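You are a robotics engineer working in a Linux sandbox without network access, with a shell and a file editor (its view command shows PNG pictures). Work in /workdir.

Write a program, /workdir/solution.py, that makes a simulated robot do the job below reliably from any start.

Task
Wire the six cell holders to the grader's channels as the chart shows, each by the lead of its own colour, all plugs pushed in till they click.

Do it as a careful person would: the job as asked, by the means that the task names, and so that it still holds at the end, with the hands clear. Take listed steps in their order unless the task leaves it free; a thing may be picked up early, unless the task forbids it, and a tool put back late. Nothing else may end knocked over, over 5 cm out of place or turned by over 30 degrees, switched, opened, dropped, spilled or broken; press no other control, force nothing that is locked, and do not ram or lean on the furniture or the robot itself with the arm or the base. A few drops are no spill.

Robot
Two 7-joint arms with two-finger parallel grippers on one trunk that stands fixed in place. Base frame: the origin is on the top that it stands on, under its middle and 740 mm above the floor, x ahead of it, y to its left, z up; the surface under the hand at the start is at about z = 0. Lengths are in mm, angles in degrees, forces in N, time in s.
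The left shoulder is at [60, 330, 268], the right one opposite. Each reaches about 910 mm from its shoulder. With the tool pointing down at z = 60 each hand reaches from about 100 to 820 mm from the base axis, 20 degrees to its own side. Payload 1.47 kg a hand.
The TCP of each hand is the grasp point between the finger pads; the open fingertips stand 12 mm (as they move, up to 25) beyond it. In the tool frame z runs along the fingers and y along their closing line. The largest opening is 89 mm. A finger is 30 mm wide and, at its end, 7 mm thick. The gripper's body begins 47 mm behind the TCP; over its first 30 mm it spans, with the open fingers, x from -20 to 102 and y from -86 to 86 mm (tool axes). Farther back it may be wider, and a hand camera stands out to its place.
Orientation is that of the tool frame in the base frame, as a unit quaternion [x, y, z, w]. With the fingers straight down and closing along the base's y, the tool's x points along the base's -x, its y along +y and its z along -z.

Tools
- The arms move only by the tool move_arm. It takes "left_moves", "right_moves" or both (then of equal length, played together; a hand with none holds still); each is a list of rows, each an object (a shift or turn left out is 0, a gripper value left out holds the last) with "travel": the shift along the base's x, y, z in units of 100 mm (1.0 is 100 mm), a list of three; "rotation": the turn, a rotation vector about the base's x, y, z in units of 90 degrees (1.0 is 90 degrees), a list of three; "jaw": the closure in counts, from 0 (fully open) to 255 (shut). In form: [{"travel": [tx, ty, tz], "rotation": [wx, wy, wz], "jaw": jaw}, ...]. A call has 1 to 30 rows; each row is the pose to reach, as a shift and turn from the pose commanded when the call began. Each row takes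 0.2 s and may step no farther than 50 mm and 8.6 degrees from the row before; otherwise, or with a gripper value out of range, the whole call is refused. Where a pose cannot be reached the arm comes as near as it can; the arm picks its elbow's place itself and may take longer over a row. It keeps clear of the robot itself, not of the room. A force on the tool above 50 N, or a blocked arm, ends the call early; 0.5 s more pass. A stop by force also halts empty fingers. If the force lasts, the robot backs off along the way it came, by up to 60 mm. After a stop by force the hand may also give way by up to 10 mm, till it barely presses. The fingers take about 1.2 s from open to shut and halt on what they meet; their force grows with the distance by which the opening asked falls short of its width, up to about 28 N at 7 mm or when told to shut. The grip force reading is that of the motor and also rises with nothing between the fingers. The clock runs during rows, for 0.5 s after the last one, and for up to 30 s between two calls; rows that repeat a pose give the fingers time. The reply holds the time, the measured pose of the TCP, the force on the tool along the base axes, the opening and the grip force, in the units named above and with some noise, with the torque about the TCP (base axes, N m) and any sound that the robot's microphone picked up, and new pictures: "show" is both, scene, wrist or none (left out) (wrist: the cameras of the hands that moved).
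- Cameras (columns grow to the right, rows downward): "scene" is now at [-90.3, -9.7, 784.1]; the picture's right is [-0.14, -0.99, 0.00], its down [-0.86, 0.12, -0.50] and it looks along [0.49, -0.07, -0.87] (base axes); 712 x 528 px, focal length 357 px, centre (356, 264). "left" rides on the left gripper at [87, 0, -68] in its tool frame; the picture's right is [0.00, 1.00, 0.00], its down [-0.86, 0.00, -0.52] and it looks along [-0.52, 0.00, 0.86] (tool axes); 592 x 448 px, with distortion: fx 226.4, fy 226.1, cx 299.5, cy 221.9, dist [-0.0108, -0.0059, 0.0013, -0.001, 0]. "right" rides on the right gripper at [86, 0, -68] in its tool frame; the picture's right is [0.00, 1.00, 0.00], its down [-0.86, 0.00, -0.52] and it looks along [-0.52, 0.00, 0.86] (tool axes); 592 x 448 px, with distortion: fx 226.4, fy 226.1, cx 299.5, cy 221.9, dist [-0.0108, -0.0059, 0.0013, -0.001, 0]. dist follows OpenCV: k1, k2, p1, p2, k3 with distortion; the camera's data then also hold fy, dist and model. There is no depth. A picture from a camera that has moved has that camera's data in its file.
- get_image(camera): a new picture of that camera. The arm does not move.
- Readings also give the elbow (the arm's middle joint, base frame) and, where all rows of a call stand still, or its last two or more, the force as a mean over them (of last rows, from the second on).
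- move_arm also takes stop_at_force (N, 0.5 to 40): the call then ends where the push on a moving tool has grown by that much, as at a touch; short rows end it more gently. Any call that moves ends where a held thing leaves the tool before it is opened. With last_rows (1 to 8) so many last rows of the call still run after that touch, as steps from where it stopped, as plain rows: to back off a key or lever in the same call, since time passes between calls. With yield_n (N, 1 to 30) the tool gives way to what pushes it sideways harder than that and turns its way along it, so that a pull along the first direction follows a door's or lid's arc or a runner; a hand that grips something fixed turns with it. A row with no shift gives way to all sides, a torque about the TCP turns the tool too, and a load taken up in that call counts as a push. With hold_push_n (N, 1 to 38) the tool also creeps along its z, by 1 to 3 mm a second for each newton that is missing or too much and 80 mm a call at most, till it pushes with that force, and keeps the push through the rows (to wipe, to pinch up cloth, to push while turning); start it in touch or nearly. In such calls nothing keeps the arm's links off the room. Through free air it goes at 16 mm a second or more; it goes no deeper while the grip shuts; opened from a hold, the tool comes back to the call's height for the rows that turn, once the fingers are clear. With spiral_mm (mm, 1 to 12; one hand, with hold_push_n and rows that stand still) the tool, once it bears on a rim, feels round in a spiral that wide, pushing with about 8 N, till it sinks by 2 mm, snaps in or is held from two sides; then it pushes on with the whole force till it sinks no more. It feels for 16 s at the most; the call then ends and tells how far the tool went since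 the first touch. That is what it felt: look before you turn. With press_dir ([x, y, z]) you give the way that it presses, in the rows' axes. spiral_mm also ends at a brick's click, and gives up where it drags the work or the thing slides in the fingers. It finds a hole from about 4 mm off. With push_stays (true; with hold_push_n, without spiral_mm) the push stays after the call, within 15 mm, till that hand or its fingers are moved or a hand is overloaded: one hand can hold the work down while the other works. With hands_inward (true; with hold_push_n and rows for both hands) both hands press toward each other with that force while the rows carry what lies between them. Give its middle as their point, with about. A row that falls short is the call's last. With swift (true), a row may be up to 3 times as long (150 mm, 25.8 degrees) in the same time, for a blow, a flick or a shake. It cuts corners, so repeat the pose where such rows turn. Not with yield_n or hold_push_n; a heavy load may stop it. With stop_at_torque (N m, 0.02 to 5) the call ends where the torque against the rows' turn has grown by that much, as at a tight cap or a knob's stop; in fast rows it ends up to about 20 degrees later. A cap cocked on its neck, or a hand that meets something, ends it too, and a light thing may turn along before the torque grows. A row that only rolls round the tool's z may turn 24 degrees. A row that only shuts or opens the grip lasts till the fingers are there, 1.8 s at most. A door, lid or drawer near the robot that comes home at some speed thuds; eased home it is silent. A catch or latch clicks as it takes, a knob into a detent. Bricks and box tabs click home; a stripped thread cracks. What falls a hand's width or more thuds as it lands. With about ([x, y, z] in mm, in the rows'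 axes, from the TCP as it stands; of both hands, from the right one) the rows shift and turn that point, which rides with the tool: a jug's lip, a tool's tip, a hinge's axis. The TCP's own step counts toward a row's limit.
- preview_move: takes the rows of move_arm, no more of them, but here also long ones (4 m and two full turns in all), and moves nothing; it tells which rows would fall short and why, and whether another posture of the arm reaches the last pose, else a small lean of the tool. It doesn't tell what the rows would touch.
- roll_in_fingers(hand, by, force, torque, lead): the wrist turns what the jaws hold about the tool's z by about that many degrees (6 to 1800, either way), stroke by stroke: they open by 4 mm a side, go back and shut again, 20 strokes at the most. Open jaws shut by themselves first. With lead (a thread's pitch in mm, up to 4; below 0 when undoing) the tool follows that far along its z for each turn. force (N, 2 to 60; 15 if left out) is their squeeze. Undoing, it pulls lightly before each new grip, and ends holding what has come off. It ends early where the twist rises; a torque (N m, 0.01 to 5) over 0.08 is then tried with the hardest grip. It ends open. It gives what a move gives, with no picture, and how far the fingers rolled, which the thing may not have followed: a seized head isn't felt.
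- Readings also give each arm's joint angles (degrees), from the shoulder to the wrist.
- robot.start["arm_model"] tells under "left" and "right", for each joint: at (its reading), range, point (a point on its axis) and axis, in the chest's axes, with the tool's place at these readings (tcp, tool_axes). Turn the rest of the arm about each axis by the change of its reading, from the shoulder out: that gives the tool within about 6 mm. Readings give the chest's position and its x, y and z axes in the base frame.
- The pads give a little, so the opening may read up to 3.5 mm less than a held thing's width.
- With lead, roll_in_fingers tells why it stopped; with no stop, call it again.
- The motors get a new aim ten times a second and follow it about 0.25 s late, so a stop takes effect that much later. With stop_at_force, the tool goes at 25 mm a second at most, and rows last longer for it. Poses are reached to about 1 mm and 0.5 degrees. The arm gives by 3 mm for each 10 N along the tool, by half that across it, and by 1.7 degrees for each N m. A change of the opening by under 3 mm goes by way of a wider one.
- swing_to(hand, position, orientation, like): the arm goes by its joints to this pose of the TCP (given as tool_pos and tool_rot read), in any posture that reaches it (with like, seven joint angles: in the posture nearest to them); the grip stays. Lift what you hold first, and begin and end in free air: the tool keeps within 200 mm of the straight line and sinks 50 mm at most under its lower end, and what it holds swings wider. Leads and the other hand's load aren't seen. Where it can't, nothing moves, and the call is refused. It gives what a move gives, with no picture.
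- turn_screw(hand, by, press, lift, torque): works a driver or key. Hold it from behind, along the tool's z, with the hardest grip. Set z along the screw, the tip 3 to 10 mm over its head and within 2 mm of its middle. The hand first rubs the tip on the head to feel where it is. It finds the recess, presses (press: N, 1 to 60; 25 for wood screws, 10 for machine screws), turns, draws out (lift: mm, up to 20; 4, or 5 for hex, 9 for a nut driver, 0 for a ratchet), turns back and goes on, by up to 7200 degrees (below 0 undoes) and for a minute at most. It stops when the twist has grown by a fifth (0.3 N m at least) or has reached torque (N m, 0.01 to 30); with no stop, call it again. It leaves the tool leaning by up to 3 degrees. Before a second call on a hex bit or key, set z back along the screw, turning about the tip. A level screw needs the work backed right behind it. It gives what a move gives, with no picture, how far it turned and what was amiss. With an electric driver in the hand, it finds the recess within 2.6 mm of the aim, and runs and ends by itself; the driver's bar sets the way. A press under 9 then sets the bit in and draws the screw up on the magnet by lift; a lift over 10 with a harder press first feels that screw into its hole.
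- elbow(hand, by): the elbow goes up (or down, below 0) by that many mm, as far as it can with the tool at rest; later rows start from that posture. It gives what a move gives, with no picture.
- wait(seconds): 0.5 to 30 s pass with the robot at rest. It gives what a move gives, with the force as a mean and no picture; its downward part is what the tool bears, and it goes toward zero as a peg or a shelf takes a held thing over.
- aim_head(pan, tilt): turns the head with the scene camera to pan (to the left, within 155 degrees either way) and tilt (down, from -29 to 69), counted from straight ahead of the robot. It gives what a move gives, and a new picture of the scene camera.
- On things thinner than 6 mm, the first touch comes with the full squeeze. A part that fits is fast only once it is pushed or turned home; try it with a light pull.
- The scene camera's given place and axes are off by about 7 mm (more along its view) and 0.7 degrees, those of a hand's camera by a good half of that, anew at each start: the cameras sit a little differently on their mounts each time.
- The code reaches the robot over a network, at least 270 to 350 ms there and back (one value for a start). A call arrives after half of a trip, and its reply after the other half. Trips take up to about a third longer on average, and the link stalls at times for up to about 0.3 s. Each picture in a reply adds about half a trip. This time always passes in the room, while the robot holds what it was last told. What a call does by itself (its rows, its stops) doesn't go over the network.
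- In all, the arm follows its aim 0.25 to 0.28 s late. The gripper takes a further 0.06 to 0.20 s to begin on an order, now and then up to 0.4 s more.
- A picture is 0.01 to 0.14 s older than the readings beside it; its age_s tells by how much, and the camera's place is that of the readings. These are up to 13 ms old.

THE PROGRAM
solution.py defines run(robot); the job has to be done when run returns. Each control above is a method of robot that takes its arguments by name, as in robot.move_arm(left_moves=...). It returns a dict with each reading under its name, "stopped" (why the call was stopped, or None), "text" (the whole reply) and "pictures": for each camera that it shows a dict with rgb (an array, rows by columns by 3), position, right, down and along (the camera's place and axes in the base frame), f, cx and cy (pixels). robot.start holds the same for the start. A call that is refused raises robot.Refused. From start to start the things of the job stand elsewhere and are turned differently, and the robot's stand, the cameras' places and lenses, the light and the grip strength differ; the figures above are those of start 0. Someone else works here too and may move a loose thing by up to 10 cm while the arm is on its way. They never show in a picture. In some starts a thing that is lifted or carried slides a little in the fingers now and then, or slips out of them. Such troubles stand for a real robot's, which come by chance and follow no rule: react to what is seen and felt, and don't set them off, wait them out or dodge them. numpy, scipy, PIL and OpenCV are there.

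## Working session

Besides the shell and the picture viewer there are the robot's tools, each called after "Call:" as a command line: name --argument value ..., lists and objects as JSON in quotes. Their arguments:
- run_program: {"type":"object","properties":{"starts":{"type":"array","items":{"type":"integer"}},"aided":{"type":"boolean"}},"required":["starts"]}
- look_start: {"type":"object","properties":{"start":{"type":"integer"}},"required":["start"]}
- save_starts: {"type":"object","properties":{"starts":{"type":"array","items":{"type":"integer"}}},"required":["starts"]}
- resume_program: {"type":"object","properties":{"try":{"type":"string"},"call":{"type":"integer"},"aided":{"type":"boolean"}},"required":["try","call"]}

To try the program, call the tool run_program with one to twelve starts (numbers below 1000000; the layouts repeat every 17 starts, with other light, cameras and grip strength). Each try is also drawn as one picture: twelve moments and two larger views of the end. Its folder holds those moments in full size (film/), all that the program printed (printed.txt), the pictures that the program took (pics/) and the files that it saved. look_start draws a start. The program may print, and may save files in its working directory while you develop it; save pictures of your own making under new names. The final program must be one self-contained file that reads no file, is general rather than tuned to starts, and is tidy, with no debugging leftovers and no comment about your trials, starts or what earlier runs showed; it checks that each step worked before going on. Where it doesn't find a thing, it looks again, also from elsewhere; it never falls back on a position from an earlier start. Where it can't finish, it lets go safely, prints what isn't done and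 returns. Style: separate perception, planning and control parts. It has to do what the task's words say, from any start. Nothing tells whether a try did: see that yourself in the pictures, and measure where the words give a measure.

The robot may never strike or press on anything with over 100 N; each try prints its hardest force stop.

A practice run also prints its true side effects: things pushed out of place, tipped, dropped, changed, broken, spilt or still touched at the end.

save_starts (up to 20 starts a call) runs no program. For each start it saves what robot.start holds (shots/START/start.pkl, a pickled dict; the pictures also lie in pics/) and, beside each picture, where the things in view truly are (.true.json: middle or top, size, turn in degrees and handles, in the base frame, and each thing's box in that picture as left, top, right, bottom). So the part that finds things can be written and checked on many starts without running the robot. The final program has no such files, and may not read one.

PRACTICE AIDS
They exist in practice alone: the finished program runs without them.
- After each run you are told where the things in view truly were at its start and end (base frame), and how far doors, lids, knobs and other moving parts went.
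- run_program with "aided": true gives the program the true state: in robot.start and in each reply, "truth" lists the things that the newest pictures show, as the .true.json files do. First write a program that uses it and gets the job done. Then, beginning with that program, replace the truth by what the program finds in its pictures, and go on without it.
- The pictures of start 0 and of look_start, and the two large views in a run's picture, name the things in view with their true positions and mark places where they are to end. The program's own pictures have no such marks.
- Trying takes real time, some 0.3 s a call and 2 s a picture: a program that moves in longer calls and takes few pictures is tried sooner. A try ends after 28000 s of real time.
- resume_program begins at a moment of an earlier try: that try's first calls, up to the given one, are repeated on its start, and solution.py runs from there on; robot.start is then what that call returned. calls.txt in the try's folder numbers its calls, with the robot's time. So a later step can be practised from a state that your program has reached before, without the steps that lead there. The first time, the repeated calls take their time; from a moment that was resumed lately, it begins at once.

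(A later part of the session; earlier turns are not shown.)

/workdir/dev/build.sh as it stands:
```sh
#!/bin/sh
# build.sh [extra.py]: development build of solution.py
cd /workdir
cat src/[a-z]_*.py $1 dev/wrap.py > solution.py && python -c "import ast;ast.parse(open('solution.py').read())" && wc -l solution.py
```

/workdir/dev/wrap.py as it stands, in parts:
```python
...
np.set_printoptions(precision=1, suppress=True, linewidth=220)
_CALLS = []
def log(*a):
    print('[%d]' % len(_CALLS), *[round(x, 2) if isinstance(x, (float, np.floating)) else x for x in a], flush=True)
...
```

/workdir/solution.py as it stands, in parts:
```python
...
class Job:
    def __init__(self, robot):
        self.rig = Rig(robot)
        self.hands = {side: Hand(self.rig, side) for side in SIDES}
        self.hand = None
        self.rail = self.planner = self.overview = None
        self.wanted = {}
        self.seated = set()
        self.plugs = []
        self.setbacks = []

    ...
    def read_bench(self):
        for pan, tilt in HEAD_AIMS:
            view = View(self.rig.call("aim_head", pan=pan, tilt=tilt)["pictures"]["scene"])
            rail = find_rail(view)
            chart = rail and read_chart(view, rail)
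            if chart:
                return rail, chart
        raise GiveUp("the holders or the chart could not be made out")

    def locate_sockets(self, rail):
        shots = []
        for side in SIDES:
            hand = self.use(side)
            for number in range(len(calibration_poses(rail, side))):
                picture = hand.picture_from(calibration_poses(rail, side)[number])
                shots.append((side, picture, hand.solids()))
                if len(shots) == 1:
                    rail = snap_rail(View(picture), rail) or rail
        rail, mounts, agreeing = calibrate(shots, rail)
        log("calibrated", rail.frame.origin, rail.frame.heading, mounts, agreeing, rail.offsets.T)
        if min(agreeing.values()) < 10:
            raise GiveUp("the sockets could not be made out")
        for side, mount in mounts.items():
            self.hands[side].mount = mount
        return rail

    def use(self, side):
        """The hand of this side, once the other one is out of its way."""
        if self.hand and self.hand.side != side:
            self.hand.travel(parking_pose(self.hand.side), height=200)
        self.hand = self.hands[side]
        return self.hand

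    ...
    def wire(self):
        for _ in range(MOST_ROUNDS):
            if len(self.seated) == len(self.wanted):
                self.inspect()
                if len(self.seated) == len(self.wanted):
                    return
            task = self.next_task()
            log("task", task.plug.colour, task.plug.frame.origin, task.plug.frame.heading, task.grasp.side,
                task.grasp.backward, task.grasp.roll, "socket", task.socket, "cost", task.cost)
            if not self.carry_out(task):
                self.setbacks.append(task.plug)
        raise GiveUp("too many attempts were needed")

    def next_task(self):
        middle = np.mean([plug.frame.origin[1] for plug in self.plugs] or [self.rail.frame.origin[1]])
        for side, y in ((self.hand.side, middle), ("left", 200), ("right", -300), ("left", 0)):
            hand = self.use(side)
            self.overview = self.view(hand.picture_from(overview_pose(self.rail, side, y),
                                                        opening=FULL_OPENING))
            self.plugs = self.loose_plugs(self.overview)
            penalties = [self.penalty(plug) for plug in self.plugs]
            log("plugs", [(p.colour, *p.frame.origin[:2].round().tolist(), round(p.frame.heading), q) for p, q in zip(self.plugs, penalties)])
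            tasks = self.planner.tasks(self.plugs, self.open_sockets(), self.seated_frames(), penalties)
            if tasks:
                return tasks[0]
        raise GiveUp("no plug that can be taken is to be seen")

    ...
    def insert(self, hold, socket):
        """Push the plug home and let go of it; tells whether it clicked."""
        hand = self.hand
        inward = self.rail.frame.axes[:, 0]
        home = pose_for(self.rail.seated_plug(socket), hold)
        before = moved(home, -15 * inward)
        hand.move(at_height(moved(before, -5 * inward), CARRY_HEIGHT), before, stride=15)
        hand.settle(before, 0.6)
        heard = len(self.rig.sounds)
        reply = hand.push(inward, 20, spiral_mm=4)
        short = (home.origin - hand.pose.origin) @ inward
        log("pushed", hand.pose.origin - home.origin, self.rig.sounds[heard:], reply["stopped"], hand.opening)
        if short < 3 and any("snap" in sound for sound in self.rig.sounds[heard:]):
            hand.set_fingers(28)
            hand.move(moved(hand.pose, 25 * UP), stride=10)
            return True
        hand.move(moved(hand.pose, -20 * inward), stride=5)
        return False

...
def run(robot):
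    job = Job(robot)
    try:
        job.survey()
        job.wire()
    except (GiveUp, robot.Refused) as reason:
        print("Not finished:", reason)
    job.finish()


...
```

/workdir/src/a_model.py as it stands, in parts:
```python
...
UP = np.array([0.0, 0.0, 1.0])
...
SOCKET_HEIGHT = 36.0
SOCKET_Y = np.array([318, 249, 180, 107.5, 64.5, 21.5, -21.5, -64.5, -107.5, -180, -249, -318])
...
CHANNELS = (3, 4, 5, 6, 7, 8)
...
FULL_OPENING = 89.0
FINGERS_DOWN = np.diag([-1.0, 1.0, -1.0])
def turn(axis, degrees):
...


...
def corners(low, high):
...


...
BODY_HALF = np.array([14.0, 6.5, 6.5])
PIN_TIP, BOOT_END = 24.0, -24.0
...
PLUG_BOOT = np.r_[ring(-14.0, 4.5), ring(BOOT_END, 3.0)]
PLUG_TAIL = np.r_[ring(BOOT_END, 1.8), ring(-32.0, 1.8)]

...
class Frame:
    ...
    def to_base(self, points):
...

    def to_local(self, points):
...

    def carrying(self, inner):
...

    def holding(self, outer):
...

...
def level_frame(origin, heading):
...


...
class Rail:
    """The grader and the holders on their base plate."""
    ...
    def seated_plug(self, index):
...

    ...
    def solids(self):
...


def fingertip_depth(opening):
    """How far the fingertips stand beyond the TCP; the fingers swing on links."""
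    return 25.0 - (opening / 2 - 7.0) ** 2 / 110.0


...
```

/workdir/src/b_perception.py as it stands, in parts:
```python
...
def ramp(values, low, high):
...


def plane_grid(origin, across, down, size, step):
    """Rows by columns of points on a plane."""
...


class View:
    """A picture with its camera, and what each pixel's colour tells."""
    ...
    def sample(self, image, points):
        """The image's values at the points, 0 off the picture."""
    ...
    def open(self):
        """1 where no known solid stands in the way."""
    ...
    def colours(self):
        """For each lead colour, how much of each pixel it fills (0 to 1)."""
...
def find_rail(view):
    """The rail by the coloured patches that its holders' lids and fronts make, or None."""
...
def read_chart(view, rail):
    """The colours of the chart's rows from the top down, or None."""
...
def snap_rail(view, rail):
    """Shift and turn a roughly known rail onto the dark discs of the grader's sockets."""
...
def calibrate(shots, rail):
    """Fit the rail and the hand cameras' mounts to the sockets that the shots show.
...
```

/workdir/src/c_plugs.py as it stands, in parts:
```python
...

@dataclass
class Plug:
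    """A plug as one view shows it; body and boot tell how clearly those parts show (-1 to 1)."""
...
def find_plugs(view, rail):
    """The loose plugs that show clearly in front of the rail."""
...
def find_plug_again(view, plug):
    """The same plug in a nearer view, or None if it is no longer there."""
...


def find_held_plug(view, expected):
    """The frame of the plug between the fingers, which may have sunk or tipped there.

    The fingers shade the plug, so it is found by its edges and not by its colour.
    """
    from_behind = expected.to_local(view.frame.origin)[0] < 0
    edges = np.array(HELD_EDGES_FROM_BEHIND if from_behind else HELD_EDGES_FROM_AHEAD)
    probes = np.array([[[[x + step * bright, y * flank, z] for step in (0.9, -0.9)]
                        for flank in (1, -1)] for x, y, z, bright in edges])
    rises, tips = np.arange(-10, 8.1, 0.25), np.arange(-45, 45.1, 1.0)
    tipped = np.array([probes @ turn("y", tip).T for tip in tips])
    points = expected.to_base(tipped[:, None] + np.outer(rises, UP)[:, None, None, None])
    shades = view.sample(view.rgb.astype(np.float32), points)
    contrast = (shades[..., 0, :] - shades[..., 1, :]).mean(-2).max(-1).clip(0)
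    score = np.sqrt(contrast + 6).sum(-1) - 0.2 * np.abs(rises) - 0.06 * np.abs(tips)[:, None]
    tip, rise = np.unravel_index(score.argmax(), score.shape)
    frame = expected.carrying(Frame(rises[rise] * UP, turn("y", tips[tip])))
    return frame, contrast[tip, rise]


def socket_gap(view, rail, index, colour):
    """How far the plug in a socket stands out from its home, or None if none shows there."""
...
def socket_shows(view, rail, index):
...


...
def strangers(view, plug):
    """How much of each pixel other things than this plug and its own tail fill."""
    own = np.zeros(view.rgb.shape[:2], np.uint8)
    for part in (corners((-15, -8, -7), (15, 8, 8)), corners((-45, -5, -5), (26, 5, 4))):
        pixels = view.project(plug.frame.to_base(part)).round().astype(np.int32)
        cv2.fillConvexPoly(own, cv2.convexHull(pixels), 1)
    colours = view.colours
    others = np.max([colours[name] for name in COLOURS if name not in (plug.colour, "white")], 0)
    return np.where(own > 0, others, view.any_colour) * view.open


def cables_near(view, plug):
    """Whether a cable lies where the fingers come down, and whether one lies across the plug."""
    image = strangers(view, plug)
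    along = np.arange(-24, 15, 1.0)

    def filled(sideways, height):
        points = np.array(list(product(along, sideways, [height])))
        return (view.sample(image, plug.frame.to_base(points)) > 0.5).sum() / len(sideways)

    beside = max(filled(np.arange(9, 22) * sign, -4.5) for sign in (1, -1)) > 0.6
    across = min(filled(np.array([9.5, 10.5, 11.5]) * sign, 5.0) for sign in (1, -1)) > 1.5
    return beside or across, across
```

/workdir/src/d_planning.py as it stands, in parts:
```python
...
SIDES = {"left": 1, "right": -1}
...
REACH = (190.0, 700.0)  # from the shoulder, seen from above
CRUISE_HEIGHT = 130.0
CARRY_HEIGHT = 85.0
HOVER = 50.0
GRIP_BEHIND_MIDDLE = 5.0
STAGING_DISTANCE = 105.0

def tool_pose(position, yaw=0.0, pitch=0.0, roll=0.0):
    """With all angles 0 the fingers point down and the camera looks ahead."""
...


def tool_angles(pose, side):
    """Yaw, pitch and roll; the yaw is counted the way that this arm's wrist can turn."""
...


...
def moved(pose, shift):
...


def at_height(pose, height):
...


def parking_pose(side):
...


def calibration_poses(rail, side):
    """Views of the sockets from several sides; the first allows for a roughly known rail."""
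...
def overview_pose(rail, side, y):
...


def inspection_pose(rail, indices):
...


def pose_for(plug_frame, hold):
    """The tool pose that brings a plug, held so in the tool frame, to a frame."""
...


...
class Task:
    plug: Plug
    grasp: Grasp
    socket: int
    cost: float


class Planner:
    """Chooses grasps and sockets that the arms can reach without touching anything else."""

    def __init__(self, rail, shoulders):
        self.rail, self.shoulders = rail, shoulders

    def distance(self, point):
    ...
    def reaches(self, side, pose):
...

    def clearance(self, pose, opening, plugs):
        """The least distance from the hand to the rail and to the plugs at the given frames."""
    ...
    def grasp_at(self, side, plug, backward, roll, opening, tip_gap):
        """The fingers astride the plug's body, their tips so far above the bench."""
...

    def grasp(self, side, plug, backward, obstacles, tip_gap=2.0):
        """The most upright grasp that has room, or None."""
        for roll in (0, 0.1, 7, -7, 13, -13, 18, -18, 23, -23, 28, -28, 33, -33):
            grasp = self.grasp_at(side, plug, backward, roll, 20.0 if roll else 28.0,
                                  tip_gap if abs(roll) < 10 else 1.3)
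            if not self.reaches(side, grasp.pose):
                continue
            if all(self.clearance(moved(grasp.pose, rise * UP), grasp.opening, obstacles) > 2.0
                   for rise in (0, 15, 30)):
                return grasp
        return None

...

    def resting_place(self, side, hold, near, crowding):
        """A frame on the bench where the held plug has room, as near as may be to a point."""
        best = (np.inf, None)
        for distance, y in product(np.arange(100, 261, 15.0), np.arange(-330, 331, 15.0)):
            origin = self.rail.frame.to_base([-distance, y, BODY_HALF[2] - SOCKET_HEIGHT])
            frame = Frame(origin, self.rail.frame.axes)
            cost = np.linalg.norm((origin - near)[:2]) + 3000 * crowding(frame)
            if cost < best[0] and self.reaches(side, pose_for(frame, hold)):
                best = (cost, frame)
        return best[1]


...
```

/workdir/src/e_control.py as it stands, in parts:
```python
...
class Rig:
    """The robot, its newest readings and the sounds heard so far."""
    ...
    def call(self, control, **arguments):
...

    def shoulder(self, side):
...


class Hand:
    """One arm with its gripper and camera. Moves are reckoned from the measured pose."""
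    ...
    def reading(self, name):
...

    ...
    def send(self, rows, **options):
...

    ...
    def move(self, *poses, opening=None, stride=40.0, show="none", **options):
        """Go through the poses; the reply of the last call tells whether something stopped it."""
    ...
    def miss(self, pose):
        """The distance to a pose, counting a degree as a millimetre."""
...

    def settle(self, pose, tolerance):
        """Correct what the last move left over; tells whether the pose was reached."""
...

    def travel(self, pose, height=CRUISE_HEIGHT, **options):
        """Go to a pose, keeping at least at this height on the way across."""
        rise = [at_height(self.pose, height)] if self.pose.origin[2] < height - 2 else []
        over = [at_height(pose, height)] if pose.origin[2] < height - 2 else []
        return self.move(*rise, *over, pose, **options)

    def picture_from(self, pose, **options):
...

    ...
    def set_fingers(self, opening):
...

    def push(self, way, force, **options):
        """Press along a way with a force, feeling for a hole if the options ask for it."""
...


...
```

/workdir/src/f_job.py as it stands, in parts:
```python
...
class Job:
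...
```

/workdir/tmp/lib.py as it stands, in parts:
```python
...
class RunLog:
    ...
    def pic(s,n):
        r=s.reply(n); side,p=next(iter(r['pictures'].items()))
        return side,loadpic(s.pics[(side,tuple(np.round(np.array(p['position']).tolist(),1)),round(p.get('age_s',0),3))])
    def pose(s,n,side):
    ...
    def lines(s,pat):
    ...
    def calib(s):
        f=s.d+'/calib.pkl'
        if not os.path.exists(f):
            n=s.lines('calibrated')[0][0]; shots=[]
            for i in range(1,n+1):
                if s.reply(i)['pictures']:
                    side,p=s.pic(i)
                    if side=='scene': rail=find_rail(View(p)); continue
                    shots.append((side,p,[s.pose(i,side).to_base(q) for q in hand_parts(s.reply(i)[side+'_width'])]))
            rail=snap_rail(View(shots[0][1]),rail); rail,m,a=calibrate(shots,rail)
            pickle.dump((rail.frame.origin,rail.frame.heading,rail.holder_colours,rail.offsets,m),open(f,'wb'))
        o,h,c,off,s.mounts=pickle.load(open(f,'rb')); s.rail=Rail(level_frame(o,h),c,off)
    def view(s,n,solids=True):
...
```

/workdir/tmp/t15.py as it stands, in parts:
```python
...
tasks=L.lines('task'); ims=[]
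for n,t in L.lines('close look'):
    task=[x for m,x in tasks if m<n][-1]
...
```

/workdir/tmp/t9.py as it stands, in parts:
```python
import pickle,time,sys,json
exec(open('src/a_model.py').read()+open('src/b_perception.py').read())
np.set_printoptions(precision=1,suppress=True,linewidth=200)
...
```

View /workdir/tmp/b.png

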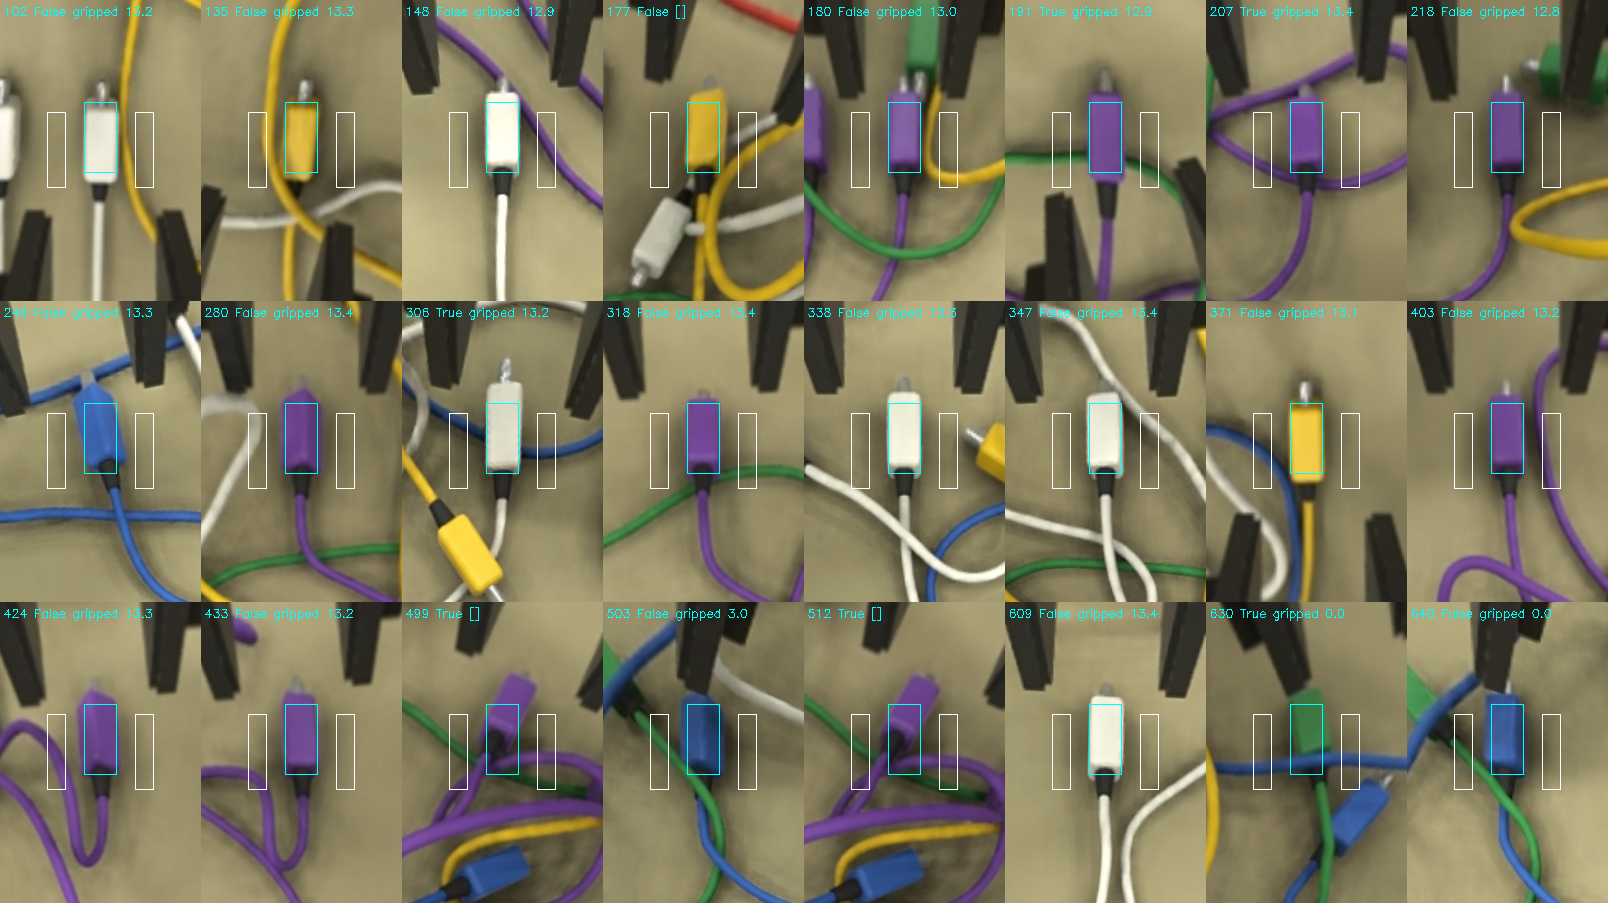

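```bash
cd /workdir; cat > dev/exp1.py <<'E'

def dev_run(robot):
    job = Job(robot); h = job.hands['left']; r = job.hands['right']
    def tr(name): return [(t['centre'], t.get('tilt')) for t in job.rig.readings.get('truth', []) if t['name'] == name]
    r.travel(parking_pose('right'))
    for w in (0, 20):
        h.travel(tool_pose([300, 330, 33]), opening=w)
        h.send([{}] * 6, hold_push_n=3)
        h.send([{}] * 3); log('touch', w, h.opening, h.pose.origin, h.reading('mean force'))
        for _ in range(3):
            h.move(moved(h.pose, -0.6 * UP)); h.send([{}] * 2); log('  ', h.pose.origin, h.reading('mean force'))
        h.move(moved(h.pose, 10 * UP))
    # press and slide a white plug toward the robot, the hand upright
    h.travel(tool_pose([303, -219, 48]), opening=0)
    h.move(tool_pose([303, -219, 35]), stride=4, stop_at_force=2)
    log('on plug', h.pose.origin, h.reading('force'))
    h.send([{'travel': [-0.03 * i, 0, 0]} for i in range(1, 11)], hold_push_n=3, show='wrist')
    log('slid', h.pose.origin, h.reading('force'), tr('white plug'))
    h.move(moved(h.pose, 40 * UP), show='wrist'); log('up', tr('white plug'))
    # leaning grasp of the yellow plug by the rail
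    rail = Rail(level_frame([445.5, -55.2, 36.0], 0), {})
    pl = Planner(rail, {s: job.rig.shoulder(s) for s in SIDES})
    g = pl.grasp('left', Plug('yellow', level_frame([416, -141.5, 6.5], 87), 1, 1, 1), False, [])
    h.travel(moved(g.pose, 18 * UP), opening=20); h.settle(moved(g.pose, 18 * UP), 0.7)
    h.move(g.pose, stride=5, stop_at_force=6); log('down', h.pose.origin - g.pose.origin)
    h.set_fingers(15); log('w', h.opening, h.reading('force'))
    h.move(moved(h.pose, 5 * h.pose.axes[:, 2]), stride=1.5, stop_at_force=3); log('deeper', h.pose.origin - g.pose.origin, h.reading('force'))
    h.set_fingers(0); log('w', h.opening, h.reading('force'), h.pose.origin - g.pose.origin)
    h.move(moved(h.pose, 50 * UP), show='wrist'); log('lifted', h.opening, [h.pose.to_local(c) for c, _ in tr('yellow plug')])
    h.move(tool_pose([350, -235, 85]), stride=25, show='wrist'); log('carried', h.opening, [(h.pose.to_local(c), t) for c, t in tr('yellow plug')])
E
dev/build.sh dev/exp1.py
```

```text
1251 solution.py
```

Call:
run_program --starts '[0]' --aided true

```text
start 0: the program ran to its end; ended at 62 s after 34 calls; force stops 0; side effects: gr lead yellow b is still touched; picture: runs/010_start0/film.png
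truly, at the start (base frame, mm): red lead middle [374.0, 93.0, 3.0]; red plug middle [319.0, -47.0, 7.0], turned 90.0 degrees; red plug middle [358.0, -56.0, 7.0], turned 74.0 degrees; white lead middle [295.0, -369.0, 3.0]; white plug middle [303.0, -219.0, 7.0], turned 101.0 degrees; white plug middle [342.0, -226.0, 7.0], turned 47.0 degrees; blue lead middle [249.0, 168.0, 3.0]; blue plug middle [171.0, 39.0, 7.0], turned 90.0 degrees; blue plug middle [208.0, 24.0, 7.0], turned 94.0 degrees; yellow lead middle [387.0, -288.0, 3.0]; yellow plug middle [376.0, -139.0, 7.0], turned 86.0 degrees; yellow plug middle [416.0, -141.0, 7.0], turned 41.0 degrees; green lead middle [235.0, 170.0, 4.0]; green plug middle [273.0, 28.0, 7.0], turned -65.0 degrees; green plug middle [311.0, 40.0, 7.0], turned 54.0 degrees; purple lead middle [261.0, -199.0, 3.0]
truly, at the end (base frame, mm): red lead middle [374.0, 93.0, 3.0]; red plug middle [319.0, -47.0, 7.0], turned 90.0 degrees; red plug middle [358.0, -56.0, 7.0], turned 74.0 degrees; white lead middle [295.0, -369.0, 3.0]; white plug middle [302.0, -219.0, 7.0], turned 127.0 degrees; white plug middle [342.0, -226.0, 7.0], turned 47.0 degrees; blue lead middle [249.0, 168.0, 3.0]; blue plug middle [171.0, 39.0, 7.0], turned 90.0 degrees; blue plug middle [208.0, 24.0, 7.0], turned 94.0 degrees; yellow lead middle [349.0, -297.0, 12.0]; yellow plug middle [376.0, -139.0, 7.0], turned 83.0 degrees; yellow plug middle [355.0, -234.0, 60.0], turned 91.0 degrees; green lead middle [235.0, 170.0, 4.0]; green plug middle [273.0, 28.0, 7.0], turned -65.0 degrees; green plug middle [311.0, 40.0, 7.0], turned 54.0 degrees; purple lead middle [261.0, -199.0, 3.0]
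[4] touch 0 0.0 [300.6 330.5  26.1] [0.14, 0.15, -0.1]
[6]    [300.6 330.5  26.1] [-0.33, -0.05, -0.06]
[8]    [300.7 330.7  24.8] [0.08, 0.1, -0.07]
[10]    [300.7 330.7  24.8] [0.37, -0.01, -0.09]
[14] touch 20 20.0 [301.  329.4  27.1] [-0.01, 0.02, 0.19]
[16]    [301.1 329.6  26. ] [-0.16, -0.21, -0.08]
[18]    [301.1 329.6  26. ] [0.22, 0.13, 0.1]
[20]    [301.3 329.6  25.3] [0.53, -0.14, 0.98]
[23] STOPPED stopped in row 4 (left hand): the force on the tool changed by as much as was asked; the commanded pose now lies on the row's line, as far along as the tool got
[23] on plug [ 303.1 -218.9   37.3] [-0.1, 0.5, 1.2]
[24] slid [ 272.4 -219.1   36.2] [-0.5, 0.6, -0.1] [([302.0, -219.0, 7.0], 90), ([342.0, -226.0, 7.0], 90)]
[25] up [([302.0, -219.0, 7.0], 90), ([342.0, -226.0, 7.0], 90)]
[29] down [ 0.1  0.6 -0.3]
[30] w 14.9 [0.5, -0.2, -0.5]
[31] STOPPED stopped in row 3 (left hand): the force on the tool changed by as much as was asked; the commanded pose now lies on the row's line, as far along as the tool got
[31] deeper [ 0.5  0.5 -1.1] [0.2, 0.3, 0.9]
[32] w 14.5 [-0.4, 0.1, 2.2] [ 0.1  0.4 -0.4]
[33] lifted 14.1 [array([-5.2, 56.4, 54.1]), array([-4.3,  0.9, 25.3])]
[34] carried 14.1 [(array([-25.7,  95.7,  78.4]), 90), (array([-4.1,  0.6, 25.7]), 90)]
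real 91 cpu 1 calls 34 clock 61.8
```

```bash
cd /workdir; cat > tmp/t16.py <<'E'
exec(open('/workdir/tmp/lib.py').read())
L=RunLog('009'); L.calib()
want={**L.rail.holder_colours,**dict(zip(CHANNELS,['white','red','yellow','blue','green','purple']))}
for n,t in L.lines('plugs')[::4]:
    side,v=L.view(n); t0=time.time()
    print(n,side,[(i,socket_gap(v,L.rail,i,want[i])) for i in range(12) if socket_shows(v,L.rail,i) and socket_gap(v,L.rail,i,want[i]) is not None],[i for i in range(12) if not socket_shows(v,L.rail,i)],round(time.time()-t0,1))
E
python tmp/t16.py | sed 's/np.float64//g'
```

```text
17 right [] [0, 1, 2, 3, 4, 5, 6, 7, 8, 9, 10, 11] 0.0
68 left [] [0, 1, 2, 3, 4, 5, 6, 7, 8, 9, 10, 11] 0.0
113 right [] [0, 1, 2, 3, 4, 5, 6, 7, 8, 9, 10, 11] 0.0
157 left [] [0, 1, 2, 3, 4, 5, 6, 7, 8, 9, 10, 11] 0.0
190 right [] [0, 1, 2, 3, 4, 5, 6, 7, 8, 9, 10, 11] 0.0
247 left [] [0, 1, 2, 3, 4, 5, 6, 7, 8, 9, 10, 11] 0.0
294 right [] [0, 1, 2, 3, 4, 5, 6, 7, 8, 9, 10, 11] 0.0
336 right [] [0, 1, 2, 3, 4, 5, 6, 7, 8, 9, 10, 11] 0.0
381 right [] [0, 1, 2, 3, 4, 5, 6, 7, 8, 9, 10, 11] 0.0
423 right [] [0, 1, 2, 3, 4, 5, 6, 7, 8, 9, 10, 11] 0.0
466 left [] [0, 1, 2, 3, 4, 5, 6, 7, 8, 9, 10, 11] 0.0
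498 right [] [0, 1, 2, 3, 4, 5, 6, 7, 8, 9, 10, 11] 0.0
524 left [] [0, 1, 2, 3, 4, 5, 6, 7, 8, 9, 10, 11] 0.0
566 left [] [0, 1, 2, 3, 4, 5, 6, 7, 8, 9, 10, 11] 0.0
608 left [] [0, 1, 2, 3, 4, 5, 6, 7, 8, 9, 10, 11] 0.0
```

```bash
cd /workdir; sed -i "s/    side,v=L.view(n); t0/    side,v=L.view(n); v=View(v.picture,L.mounts[side],v.solids[4:]); t0/" tmp/t16.py; python tmp/t16.py | sed 's/np.float64//g'
```

```text
17 right [] [] 0.5
68 left [(0, (-0.5)), (4, (1.5)), (5, (0.5))] [] 0.7
113 right [(0, (0.0)), (4, (1.0)), (5, (2.0))] [] 0.6
157 left [(0, (-0.5)), (4, (0.5))] [] 0.6
190 right [(0, (-0.5)), (4, (1.0))] [] 0.6
247 left [(0, (0.0)), (4, (0.5))] [] 0.6
294 right [(0, (0.0)), (4, (2.0))] [] 0.6
336 right [(0, (-0.5)), (4, (0.0))] [] 0.6
381 right [(0, (-1.5)), (4, (1.0))] [] 0.6
423 right [(0, (-0.5)), (4, (1.0)), (9, (1.5))] [] 0.6
466 left [(0, (0.0)), (4, (1.5)), (9, (0.5))] [] 0.6
498 right [(0, (-0.5)), (4, (1.0)), (9, (2.5))] [] 0.6
524 left [(0, (-0.5)), (4, (1.5)), (9, (3.0))] [] 0.6
566 left [(0, (-0.5)), (4, (1.0)), (9, (0.0))] [] 0.7
608 left [(0, (0.0)), (4, (1.5)), (9, (0.5))] [] 0.6
```

```bash
cd /workdir; python - <<'E'
s=open('src/a_model.py').read()
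s=s.replace("return 25.0 - (opening / 2 - 7.0) ** 2 / 110.0","return 24.6 - (opening / 2 - 7.0) ** 2 / 110.0")
open('src/a_model.py','w').write(s)

s=open('src/c_plugs.py').read()
s=s.replace('''    frame = expected.carrying(Frame(rises[rise] * UP, turn("y", tips[tip])))
    return frame, contrast[tip, rise]
''','''    log("edges", contrast[tip, rise].round())
    if np.sort(contrast[tip, rise])[-3] < 15:
        return None
    return rises[rise], tips[tip]
''').replace('''"""The frame of the plug between the fingers, which may have sunk or tipped there.
''','''"""By how much the plug between the fingers has risen and tipped nose down there, or None.
''')
old=s[s.index("def cables_near"):]
new='''def cables_near(view, plug):
    """Whether a cable lies where the fingers come down, and whether one lies on the plug."""
    image = strangers(view, plug)

    def length(along, sideways, height):
        points = np.array(list(product(along, sideways, [height])))
        return (view.sample(image, plug.frame.to_base(points)) > 0.5).sum() / len(sideways)

    beside = max(length(range(-25, 12), np.arange(9, 23) * sign, -4.5) for sign in (1, -1)) > 0.6
    on_top = length(range(-22, 12), range(-4, 5), 6.5) > 1.5
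    return beside or on_top, on_top


def crowding(view, frame, colour):
    """How much of the room that a plug and the fingers need other leads take up (0 to 1)."""
    zone = frame.to_base(plane_grid([28, 28, -4], [0, -1, 0], [-1, 0, 0], (56, 66), 2.0))
    taken = view.sample(view.any_colour, zone) - 0.7 * view.sample(view.colours[colour], zone)
    return (taken + 0.1 * (1 - view.sample(view.open, zone))).mean()
'''
s=s.replace(old,new)
open('src/c_plugs.py','w').write(s)

s=open('src/d_planning.py').read()
s=s.replace("CARRY_HEIGHT = 85.0","CARRY_HEIGHT = 84.0").replace("GRIP_BEHIND_MIDDLE = 5.0","GRIP_BEHIND_MIDDLE = 6.5").replace("STAGING_DISTANCE = 105.0","STAGING_DISTANCE = 85.0\nDEEPEST_SOUND_HOLD = 24.0  # of the plug's axis beyond the TCP; the pads end there")
old=s[s.index("    def grasp(self, side"):s.index("@cache")]
new='''    def grasp(self, side, plug, backward, obstacles, cable_near=False):
        """The most upright grasp that has room, or None. The tips keep above a cable nearby."""
        ways = [(0, 28.0)] * (not cable_near) + [(roll, 20.0) for roll in ROLLS]
        for roll, opening in ways:
            tip_gap = 0.0 if abs(roll) > 10 else 4.4 if cable_near else 1.8
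            grasp = self.grasp_at(side, plug, backward, roll, opening, tip_gap)
            fixed = obstacles.seated + obstacles.loose * (abs(roll) < 30)
            if self.reaches(side, grasp.pose) and all(
                    self.clearance(moved(grasp.pose, rise * UP), opening, fixed) > 1.5
                    for rise in (0, 15, 30)):
                return grasp
        return None

    def tasks(self, plug, sockets, obstacles):
        """The ways to bring a plug to one of its sockets. Plugs near the rail come cheapest."""
        for side, backward in product(SIDES, (False, True)):
            grasp = self.grasp(side, plug, backward, obstacles)
            for socket in sockets if grasp else ():
                pose = pose_for(self.rail.seated_plug(socket), grasp.hold)
                swing = abs(tool_angles(pose, side)[0] - tool_angles(grasp.pose, side)[0])
                stretch = max(self.stretch(side, pose), self.stretch(side, grasp.pose))
                direct = self.reaches(side, pose)
                cost = (self.distance(plug.frame.origin) + 0.3 * grasp.cost
                        + 0.3 * max(stretch - 600, 0) + 100 * (not direct)
                        + 100 * self.buried(plug, socket, obstacles.loose)
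                        + 30 * self.crosses(plug, socket, sockets) - 60 * (len(sockets) == 1))
                if swing < 200:
                    yield Task(plug, grasp, socket, direct, cost)

    def buried(self, plug, socket, others):
        """On how many of the other plugs this one's cable is likely to come down."""
        socket = self.rail.socket(socket)
        course = [socket.origin, socket.to_base([-100, 0, 0]), plug.frame.to_base([-170, 0, 0])]
        points = np.concatenate([np.linspace(*ends, 40) for ends in zip(course, course[1:])])
        return sum(ramp(np.linalg.norm((points - other.origin)[:, :2], axis=1).min(), 35, 10)
                   for other in others)

    def crosses(self, plug, socket, sockets):
        """Whether the lead's other end would have to pass under this one."""
        toward_pin = self.rail.frame.axes[:, 1] @ plug.frame.axes[:, 0]
        return any((SOCKET_Y[socket] - SOCKET_Y[other]) * toward_pin > 0 for other in sockets)

    def staging_frame(self, socket):
        return moved(self.rail.socket(socket), -STAGING_DISTANCE * self.rail.frame.axes[:, 0])

    def resting_place(self, sides, hold, near, obstacles, crowding):
        """A frame on the bench, as near as may be to a point, where a held plug has room and
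        the hands of these sides can get at it."""
        places = []
        for distance, y in product(np.arange(60, 261, 10.0), np.arange(-400, 401, 10.0)):
            origin = self.rail.frame.to_base([-distance, y, BODY_HALF[2] - SOCKET_HEIGHT])
            frame = Frame(origin, self.rail.frame.axes)
            places.append((np.linalg.norm((origin - near)[:2]) + 1500 * crowding(frame), frame))
        for _, frame in sorted(places, key=lambda place: place[0]):
            pose = pose_for(frame, hold)
            if (all(REACH[0] + 20 < self.stretch(side, pose) < REACH[1] - 30 for side in sides)
                    and self.clearance(pose, 28, obstacles.seated + obstacles.loose) > 5):
                return frame
        return None


'''
s=s.replace(old,new)
s=s.replace("    socket: int\n    cost: float\n","    socket: int\n    direct: bool  # False where this hand can only pass the plug on to the other one\n    cost: float\n\n\n@dataclass\nclass Obstacles:\n    seated: list\n    loose: list\n")
s=s.replace("HOVER = 50.0","HOVER = 50.0\nROLLS = (0, 7, -7, 12, -12, 16, -16, 19, -19, 22, -22, 25, -25, 28, -28, 32, -32)")
s=s.replace("obstacles.seated + obstacles.loose * (abs(roll) < 30)","obstacles.seated + obstacles.loose")
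open('src/d_planning.py','w').write(s)
E
cat > src/f_job.py <<'E'


# ======================================================================================
# The job
# ======================================================================================

PLUG_WIDTHS = (11.0, 15.0)
HEAD_AIMS = ((-5, 55), (-18, 48), (8, 48), (-5, 66))
MOST_ROUNDS = 60


class GiveUp(Exception):
    pass


class Setback(Exception):
    """A step did not work; the job goes on from a new look at the bench."""


class Job:
    def __init__(self, robot):
        self.rig = Rig(robot)
        self.hands = {side: Hand(self.rig, side) for side in SIDES}
        self.hand = None
        self.rail = self.planner = self.overview = None
        self.wanted = {}
        self.seated = set()
        self.plugs = []
        self.setbacks = []
        self.hold = None

    # ---- getting to know the bench ----

    def survey(self):
        for hand in self.hands.values():
            hand.travel(parking_pose(hand.side), opening=FULL_OPENING)
        rail, chart = self.read_bench()
        self.wanted = {**rail.holder_colours, **dict(zip(CHANNELS, chart))}
        self.rail = self.locate_sockets(rail)
        self.planner = Planner(self.rail, {side: self.rig.shoulder(side) for side in SIDES})

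    def read_bench(self):
        for pan, tilt in HEAD_AIMS:
            view = View(self.rig.call("aim_head", pan=pan, tilt=tilt)["pictures"]["scene"])
            rail = find_rail(view)
            chart = rail and read_chart(view, rail)
            log("scene", rail and (rail.frame.origin, rail.frame.heading, list(rail.holder_colours.values())), chart)
            if chart:
                return rail, chart
        raise GiveUp("the holders or the chart could not be made out")

    def locate_sockets(self, rail):
        shots = []
        for side in SIDES:
            hand = self.use(side)
            for number in range(len(calibration_poses(rail, side))):
                picture = hand.picture_from(calibration_poses(rail, side)[number], height=0)
                shots.append((side, picture, hand.solids()))
                if len(shots) == 1:
                    rail = snap_rail(View(picture), rail) or rail
        rail, mounts, agreeing = calibrate(shots, rail)
        log("calibrated", rail.frame.origin, rail.frame.heading, mounts, agreeing, np.abs(rail.offsets).max())
        if min(agreeing.values()) < 10:
            raise GiveUp("the sockets could not be made out")
        for side, mount in mounts.items():
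            self.hands[side].mount = mount
        return rail

    def use(self, side):
        """The hand of this side, once the other one is out of its way."""
        if self.hand and self.hand.side != side:
            self.hand.travel(parking_pose(self.hand.side), height=160, stride=48)
        self.hand = self.hands[side]
        return self.hand

    def view(self, picture, *solids):
        return View(picture, self.hand.mount, self.hand.solids() + list(solids))

    def bench_view(self, picture):
        """A view with the rail and the seated plugs masked."""
        seated = [self.rail.seated_plug(index).to_base(PLUG_ROOM) for index in self.seated]
        return self.view(picture, *self.rail.solids(), *seated)

    def open_sockets(self, colour):
        return [index for index, wanted in self.wanted.items()
                if wanted == colour and index not in self.seated]

    def obstacles(self, plug):
        return Obstacles([self.rail.seated_plug(index) for index in self.seated],
                         [other.frame for other in self.plugs if other is not plug])

    # ---- wiring ----

    def wire(self):
        for _ in range(MOST_ROUNDS):
            if len(self.seated) == len(self.wanted):
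                self.inspect(self.wanted)
                if len(self.seated) == len(self.wanted):
                    return
            task = self.next_task()
            log("task", task.plug.colour, task.plug.frame.origin, task.plug.frame.heading, task.grasp.side,
                task.grasp.backward, task.grasp.roll, "socket", task.socket, task.direct, "cost", task.cost)
            try:
                self.carry_out(task)
            except Setback as reason:
                log("SETBACK", reason)
                self.setbacks.append(task.plug)
                self.let_go(task)
        raise GiveUp("too many attempts were needed")

    def next_task(self):
        middle = np.mean([plug.frame.origin[1] for plug in self.plugs] or [self.rail.frame.origin[1]])
        for side, y in ((self.hand.side, middle), ("left", 200), ("right", -300), ("left", 0)):
            picture = self.use(side).picture_from(overview_pose(self.rail, side, y),
                                                  opening=FULL_OPENING, stride=48)
            view, self.overview = self.view(picture), self.bench_view(picture)
            self.inspect([index for index in self.seated if socket_shows(view, self.rail, index)
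                          and socket_gap(view, self.rail, index, self.wanted[index]) is None])
            self.plugs = find_plugs(self.overview, self.rail)
            ranked = [(task.cost + penalty, task)
                      for plug in self.plugs for penalty in [self.penalty(plug)]
                      for task in self.planner.tasks(plug, self.open_sockets(plug.colour),
                                                     self.obstacles(plug))]
            log("plugs", [(p.colour, *p.frame.origin[:2].round().tolist(), round(p.frame.heading), int(self.penalty(p))) for p in self.plugs])
            if ranked:
                return min(ranked, key=lambda entry: entry[0])[1]
        raise GiveUp("no plug that can be taken is to be seen")

    def penalty(self, plug):
        beside, on_top = cables_near(self.overview, plug)
        failures = sum(other.colour == plug.colour
                       and np.linalg.norm(other.frame.origin - plug.frame.origin) < 20
                       for other in self.setbacks)
        return 15 * beside + 100 * on_top + 100 * failures

    def carry_out(self, task):
        self.use(task.grasp.side)
        cable_near = self.pick(task)
        if not task.direct or self.hold.origin[2] > DEEPEST_SOUND_HOLD:
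            self.put_down(task, self.planner.staging_frame(task.socket).origin)
            return
        for spiral in (4, 7):
            self.bring(task.socket, guarded=cable_near and spiral == 4)
            if self.insert(task.socket, spiral):
                self.seated.add(task.socket)
                return
        raise Setback("the plug did not click")

    def pick(self, task):
        """Take a last look at the plug and grip it; tells whether a cable lay near it."""
        hand, grasp = self.hand, task.grasp
        picture = hand.picture_from(moved(grasp.pose, HOVER * UP), opening=grasp.opening, stride=48)
        view = self.bench_view(picture)
        plug = find_plug_again(view, task.plug)
        if plug is None:
            raise Setback("the plug is no longer there")
        cable_near, on_top = cables_near(view, plug)
        log("close look", plug.frame.origin, plug.frame.heading, plug.body, plug.boot, cable_near, on_top)
        grasp = self.planner.grasp(hand.side, plug, grasp.backward, self.obstacles(task.plug), cable_near)
        if grasp is None:
            raise Setback("the plug has no room")
        above = moved(grasp.pose, 16 * UP)
        hand.move(moved(grasp.pose, HOVER * UP), above, opening=grasp.opening, stride=20)
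        if not hand.settle(above, 1.0):
            raise Setback("the plug is out of reach")
        hand.move(grasp.pose, stride=5, stop_at_force=5)
        hold = hand.pose.holding(grasp.pose.carrying(grasp.hold))
        if hold.origin[2] > grasp.hold.origin[2] + 3:
            raise Setback(f"something is under the fingers {hand.pose.origin - grasp.pose.origin}")
        hand.set_fingers(0)
        log("gripped", hand.opening, grasp.roll, hand.pose.origin - grasp.pose.origin, hold.origin)
        if not PLUG_WIDTHS[0] < hand.opening < PLUG_WIDTHS[1]:
            raise Setback("the fingers did not close on the plug alone")
        self.hold = Frame(hold.origin * [1, 0, 1], grasp.hold.axes)
        return cable_near

    def carry(self, pose, guarded=False, **options):
        guard = {"stop_at_force": 4} if guarded else {}
        reply = self.hand.travel(pose, height=CARRY_HEIGHT, stride=25, **guard, **options)
        if self.hand.opening < PLUG_WIDTHS[0]:
            self.hold = None
            raise Setback("the plug slipped out")
        if reply["stopped"] or self.hand.miss(pose) > 8:
            raise Setback("the lead is caught")
        return reply

    def bring(self, socket, guarded):
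        """Carry the plug before its socket and see how it sits in the fingers by then."""
        hand = self.hand
        level = Frame(self.hold.origin, level_hold_axes(self.hold))
        pose = at_height(pose_for(self.planner.staging_frame(socket), level), CARRY_HEIGHT)
        picture = self.carry(pose, guarded, show="wrist")["pictures"][hand.side]
        seen = find_held_plug(View(picture, hand.mount), hand.pose.carrying(level))
        log("held", hand.opening, seen, level.origin)
        if seen is None:
            raise Setback("the plug cannot be made out between the fingers")
        rise, tip = seen
        self.hold = level.carrying(Frame(rise * UP, turn("y", tip)))

    def insert(self, socket, spiral):
        """Push the plug home and let go of it; tells whether it clicked."""
        hand = self.hand
        inward = self.rail.frame.axes[:, 0]
        home = self.planner.insertion_pose(hand.side, socket, self.hold, self.obstacles(None))
        if home is None:
            raise Setback("the plug sits badly in the fingers")
        before = moved(home, -15 * inward)
        self.carry(moved(before, 5 * UP))
        hand.settle(before, 0.7)
        heard = len(self.rig.sounds)
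        reply = hand.push(inward, 20, spiral_mm=spiral)
        short = (home.origin - hand.pose.origin) @ inward
        log("pushed", hand.pose.origin - home.origin, self.rig.sounds[heard:], reply["stopped"] and reply["stopped"][30:70], hand.opening)
        if short < 6 and any("snap" in sound for sound in self.rig.sounds[heard:]):
            hand.set_fingers(26)
            self.hold = None
            return True
        hand.move(moved(hand.pose, -20 * inward), stride=5)
        return False

    def put_down(self, task, near):
        """Lay the held plug on a free spot, pointing at the rail."""
        hand = self.hand
        level = Frame(self.hold.origin, level_hold_axes(self.hold))
        frame = self.planner.resting_place(
            [hand.side] if task.direct else SIDES, level, near, self.obstacles(task.plug),
            lambda place: crowding(self.overview, place, task.plug.colour))
        pose = pose_for(frame, level)
        log("put down", frame.origin)
        self.carry(moved(pose, 14 * UP))
        hand.move(moved(pose, -1.5 * UP), stride=5, stop_at_force=3)
        hand.set_fingers(26)
        self.hold = None

    def let_go(self, task):
        if self.hold is not None:
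            try:
                self.put_down(task, self.hand.pose.origin)
            except Setback:
                self.hold = None
        if self.hand.opening < 24:
            self.hand.set_fingers(24)

    def inspect(self, sockets):
        """Look closely at these sockets; those without their plug count as open again."""
        for group in np.reshape(range(len(SOCKET_Y)), (-1, 3)):
            if set(group) & set(sockets):
                pose = inspection_pose(self.rail, group)
                hand = self.use("left" if pose.origin[1] > 0 else "right")
                view = self.view(hand.picture_from(pose, opening=FULL_OPENING))
                for index in set(group) & self.seated:
                    gap = socket_gap(view, self.rail, index, self.wanted[index])
                    log("inspect", int(index), gap, socket_shows(view, self.rail, index))
                    if gap is None or gap > 3.5:
                        self.seated.discard(index)

    def finish(self):
        if self.hand:
            self.hand.travel(parking_pose(self.hand.side), height=160)


def run(robot):
    job = Job(robot)
    try:
        job.survey()
        job.wire()
    except (GiveUp, robot.Refused) as reason:
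        print("Not finished:", reason)
    job.finish()
    log("END", sorted(job.seated), "setbacks", len(job.setbacks))
E
python - <<'E'
s=open('/workdir/src/d_planning.py').read()
s=s.replace('''    def resting_place(''','''    def insertion_pose(self, side, socket, hold, obstacles):
        """The tool's pose with the plug home, or None if the plug sits too badly for that.

        A slightly tipped plug straightens itself in the socket; only the rest is made up for.
        """
        level = level_hold_axes(hold)
        tip = Rotation.from_matrix(level.T @ hold.axes).as_rotvec(degrees=True)[1]
        axes = level @ turn("y", tip - np.clip(tip, -6, 4))
        straightened = Frame(hold.to_base([PIN_TIP, 0, 0]) - PIN_TIP * axes[:, 0], axes)
        pose = pose_for(self.rail.seated_plug(socket), straightened)
        fits = abs(tip) < 25 and hold.origin[2] < DEEPEST_SOUND_HOLD + 1.5
        return pose if fits and self.clearance(pose, 13, obstacles.seated) > 0.5 else None

    def resting_place(''')
s=s.replace('''@dataclass
class Grasp:''','''def level_hold_axes(hold):
    """The axes of a held plug in the tool frame, were it square to the fingers."""
    return FINGERS_DOWN @ turn("z", 180 * (hold.axes[0, 0] > 0))


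@dataclass
class Grasp:''')
open('/workdir/src/d_planning.py','w').write(s)
s=open('/workdir/src/a_model.py').read()
s=s.replace("PLUG_TAIL =","PLUG_ROOM = corners((-15, -8, -7.5), (15, 8, 8))\nPLUG_TAIL =")
open('/workdir/src/a_model.py','w').write(s)
s=open('/workdir/src/c_plugs.py').read()
s=s.replace("(corners((-15, -8, -7), (15, 8, 8)), corners","(PLUG_ROOM, corners")
open('/workdir/src/c_plugs.py','w').write(s)
s=open('/workdir/src/e_control.py').read()
s=s.replace('''        rise = [at_height(self.pose, height)] if self.pose.origin[2] < height - 2 else []
        over = [at_height(pose, height)] if pose.origin[2] < height - 2 else []
        return self.move(*rise, *over, pose, **options)
''','''        if self.pose.origin[2] < height - 20 and options.get("opening") is not None:
            self.move(at_height(self.pose, height), stride=30)
        rise = [at_height(self.pose, height)] if self.pose.origin[2] < height - 3 else []
        over = [at_height(pose, height)] if pose.origin[2] < height - 3 else []
        return self.move(*rise, *over, pose, **options)
''')
open('/workdir/src/e_control.py','w').write(s)
s=open('/workdir/dev/wrap.py').read()
s=s.replace("_CALLS = []","_CALLS = []\nMOST_ROUNDS = globals().get('DEV_ROUNDS', 20)")
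open('/workdir/dev/wrap.py','w').write(s)
E
cat >> tmp/lib.py <<'E'
def log(*a):
    if os.environ.get('V'): print(*a)
E
cat > tmp/t17.py <<'E'
exec(open('/workdir/tmp/lib.py').read())
L=RunLog('009'); L.calib()
want={**L.rail.holder_colours,**dict(zip(CHANNELS,['white','red','yellow','blue','green','purple']))}
pl=Planner(L.rail,{'left':np.array([60,330,268.]),'right':np.array([60,-330,268.])})
side,v=L.view(17); P=find_plugs(v,L.rail); t0=time.time()
T=[t for p in P for t in pl.tasks(p,[i for i in want if want[i]==p.colour],Obstacles([],[q.frame for q in P if q is not p]))]
print(time.time()-t0)
for t in sorted(T,key=lambda t:t.cost)[:16]: print(t.plug.colour,t.plug.frame.origin,t.grasp.side,t.grasp.backward,t.grasp.roll,t.grasp.hold.origin,t.socket,t.direct,round(t.cost))
t=T[0]; t0=time.time()
print(pl.resting_place(['left'],t.grasp.hold,pl.staging_frame(9).origin,Obstacles([],[q.frame for q in P]),lambda f:crowding(v,f,'yellow')),time.time()-t0)
for back in (0,1):
  for s in (5,9):
    print(back,s,[(tip,pl.insertion_pose('left',s,Frame(np.array([-6.5*(1-2*back),0,20]),FINGERS_DOWN@turn('z',180*back)@turn('y',tip)),Obstacles([],[])) is not None) for tip in (-20,-14,-10,-8,0,8,14,20)])
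for a,b in zip(calibration_poses(L.rail,'left'),calibration_poses(L.rail,'left')[1:]):
    A,B=[np.r_[p.origin,tool_angles(p,'left')] for p in (a,b)]
    print(min(pl.clearance(tool_pose(s[:3],*s[3:]),89,[]) for s in np.linspace(A,B,12)))
E
python tmp/t17.py; dev/build.sh
```

```text
0.2739987373352051
red [357.8 -56.2   6.9] left True 0 [ 6.5  0.  19.5] 0 True 92
red [357.8 -56.2   6.9] right False 0 [-6.5 -0.  19.5] 0 True 117
red [357.8 -56.2   6.9] right False 0 [-6.5 -0.  19.5] 4 True 118
red [357.8 -56.2   6.9] left True 0 [ 6.5  0.  19.5] 4 True 122
red [319.7 -46.8   6.9] left True 0 [ 6.5  0.  19.5] 0 True 130
yellow [ 416.2 -142.     6.9] right True -22 [ 6.5 -0.  22.7] 9 True 147
red [319.7 -46.8   6.9] right False 0 [-6.5 -0.  19.5] 0 True 155
red [319.7 -46.8   6.9] right False 0 [-6.5 -0.  19.5] 4 True 156
red [319.7 -46.8   6.9] left True 0 [ 6.5  0.  19.5] 4 True 160
yellow [ 416.2 -142.     6.9] left False -22 [-6.5  0.  22.7] 9 True 164
yellow [ 416.2 -142.     6.9] left True -22 [ 6.5 -0.  22.7] 9 True 169
yellow [ 376.3 -139.5    6.9] right True 0 [ 6.5  0.  19.5] 9 True 174
yellow [ 376.3 -139.5    6.9] left False 0 [-6.5 -0.  19.5] 9 True 191
yellow [ 376.3 -139.5    6.9] left True 0 [ 6.5  0.  19.5] 9 True 195
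blue [209.   24.    6.9] right False 0 [-6.5  0.  19.5] 2 True 236
blue [209.   24.    6.9] left True 0 [ 6.5 -0.  19.5] 2 True 241
Frame(origin=array([ 335.5, -165.3,    6.9]), axes=array([[ 1., -0.,  0.],
       [ 0.,  1.,  0.],
       [ 0.,  0.,  1.]])) 0.6602189540863037
0 5 [(-20, False), (-14, False), (-10, False), (-8, True), (0, True), (8, True), (14, True), (20, True)]
0 9 [(-20, False), (-14, True), (-10, True), (-8, True), (0, True), (8, True), (14, True), (20, True)]
1 5 [(-20, False), (-14, False), (-10, False), (-8, True), (0, True), (8, True), (14, True), (20, True)]
1 9 [(-20, False), (-14, True), (-10, True), (-8, True), (0, True), (8, True), (14, True), (20, True)]
32.999999999999986
32.999999999999986
26.849460988660535
26.219693026844173
25.818427606969344
1297 solution.py
```

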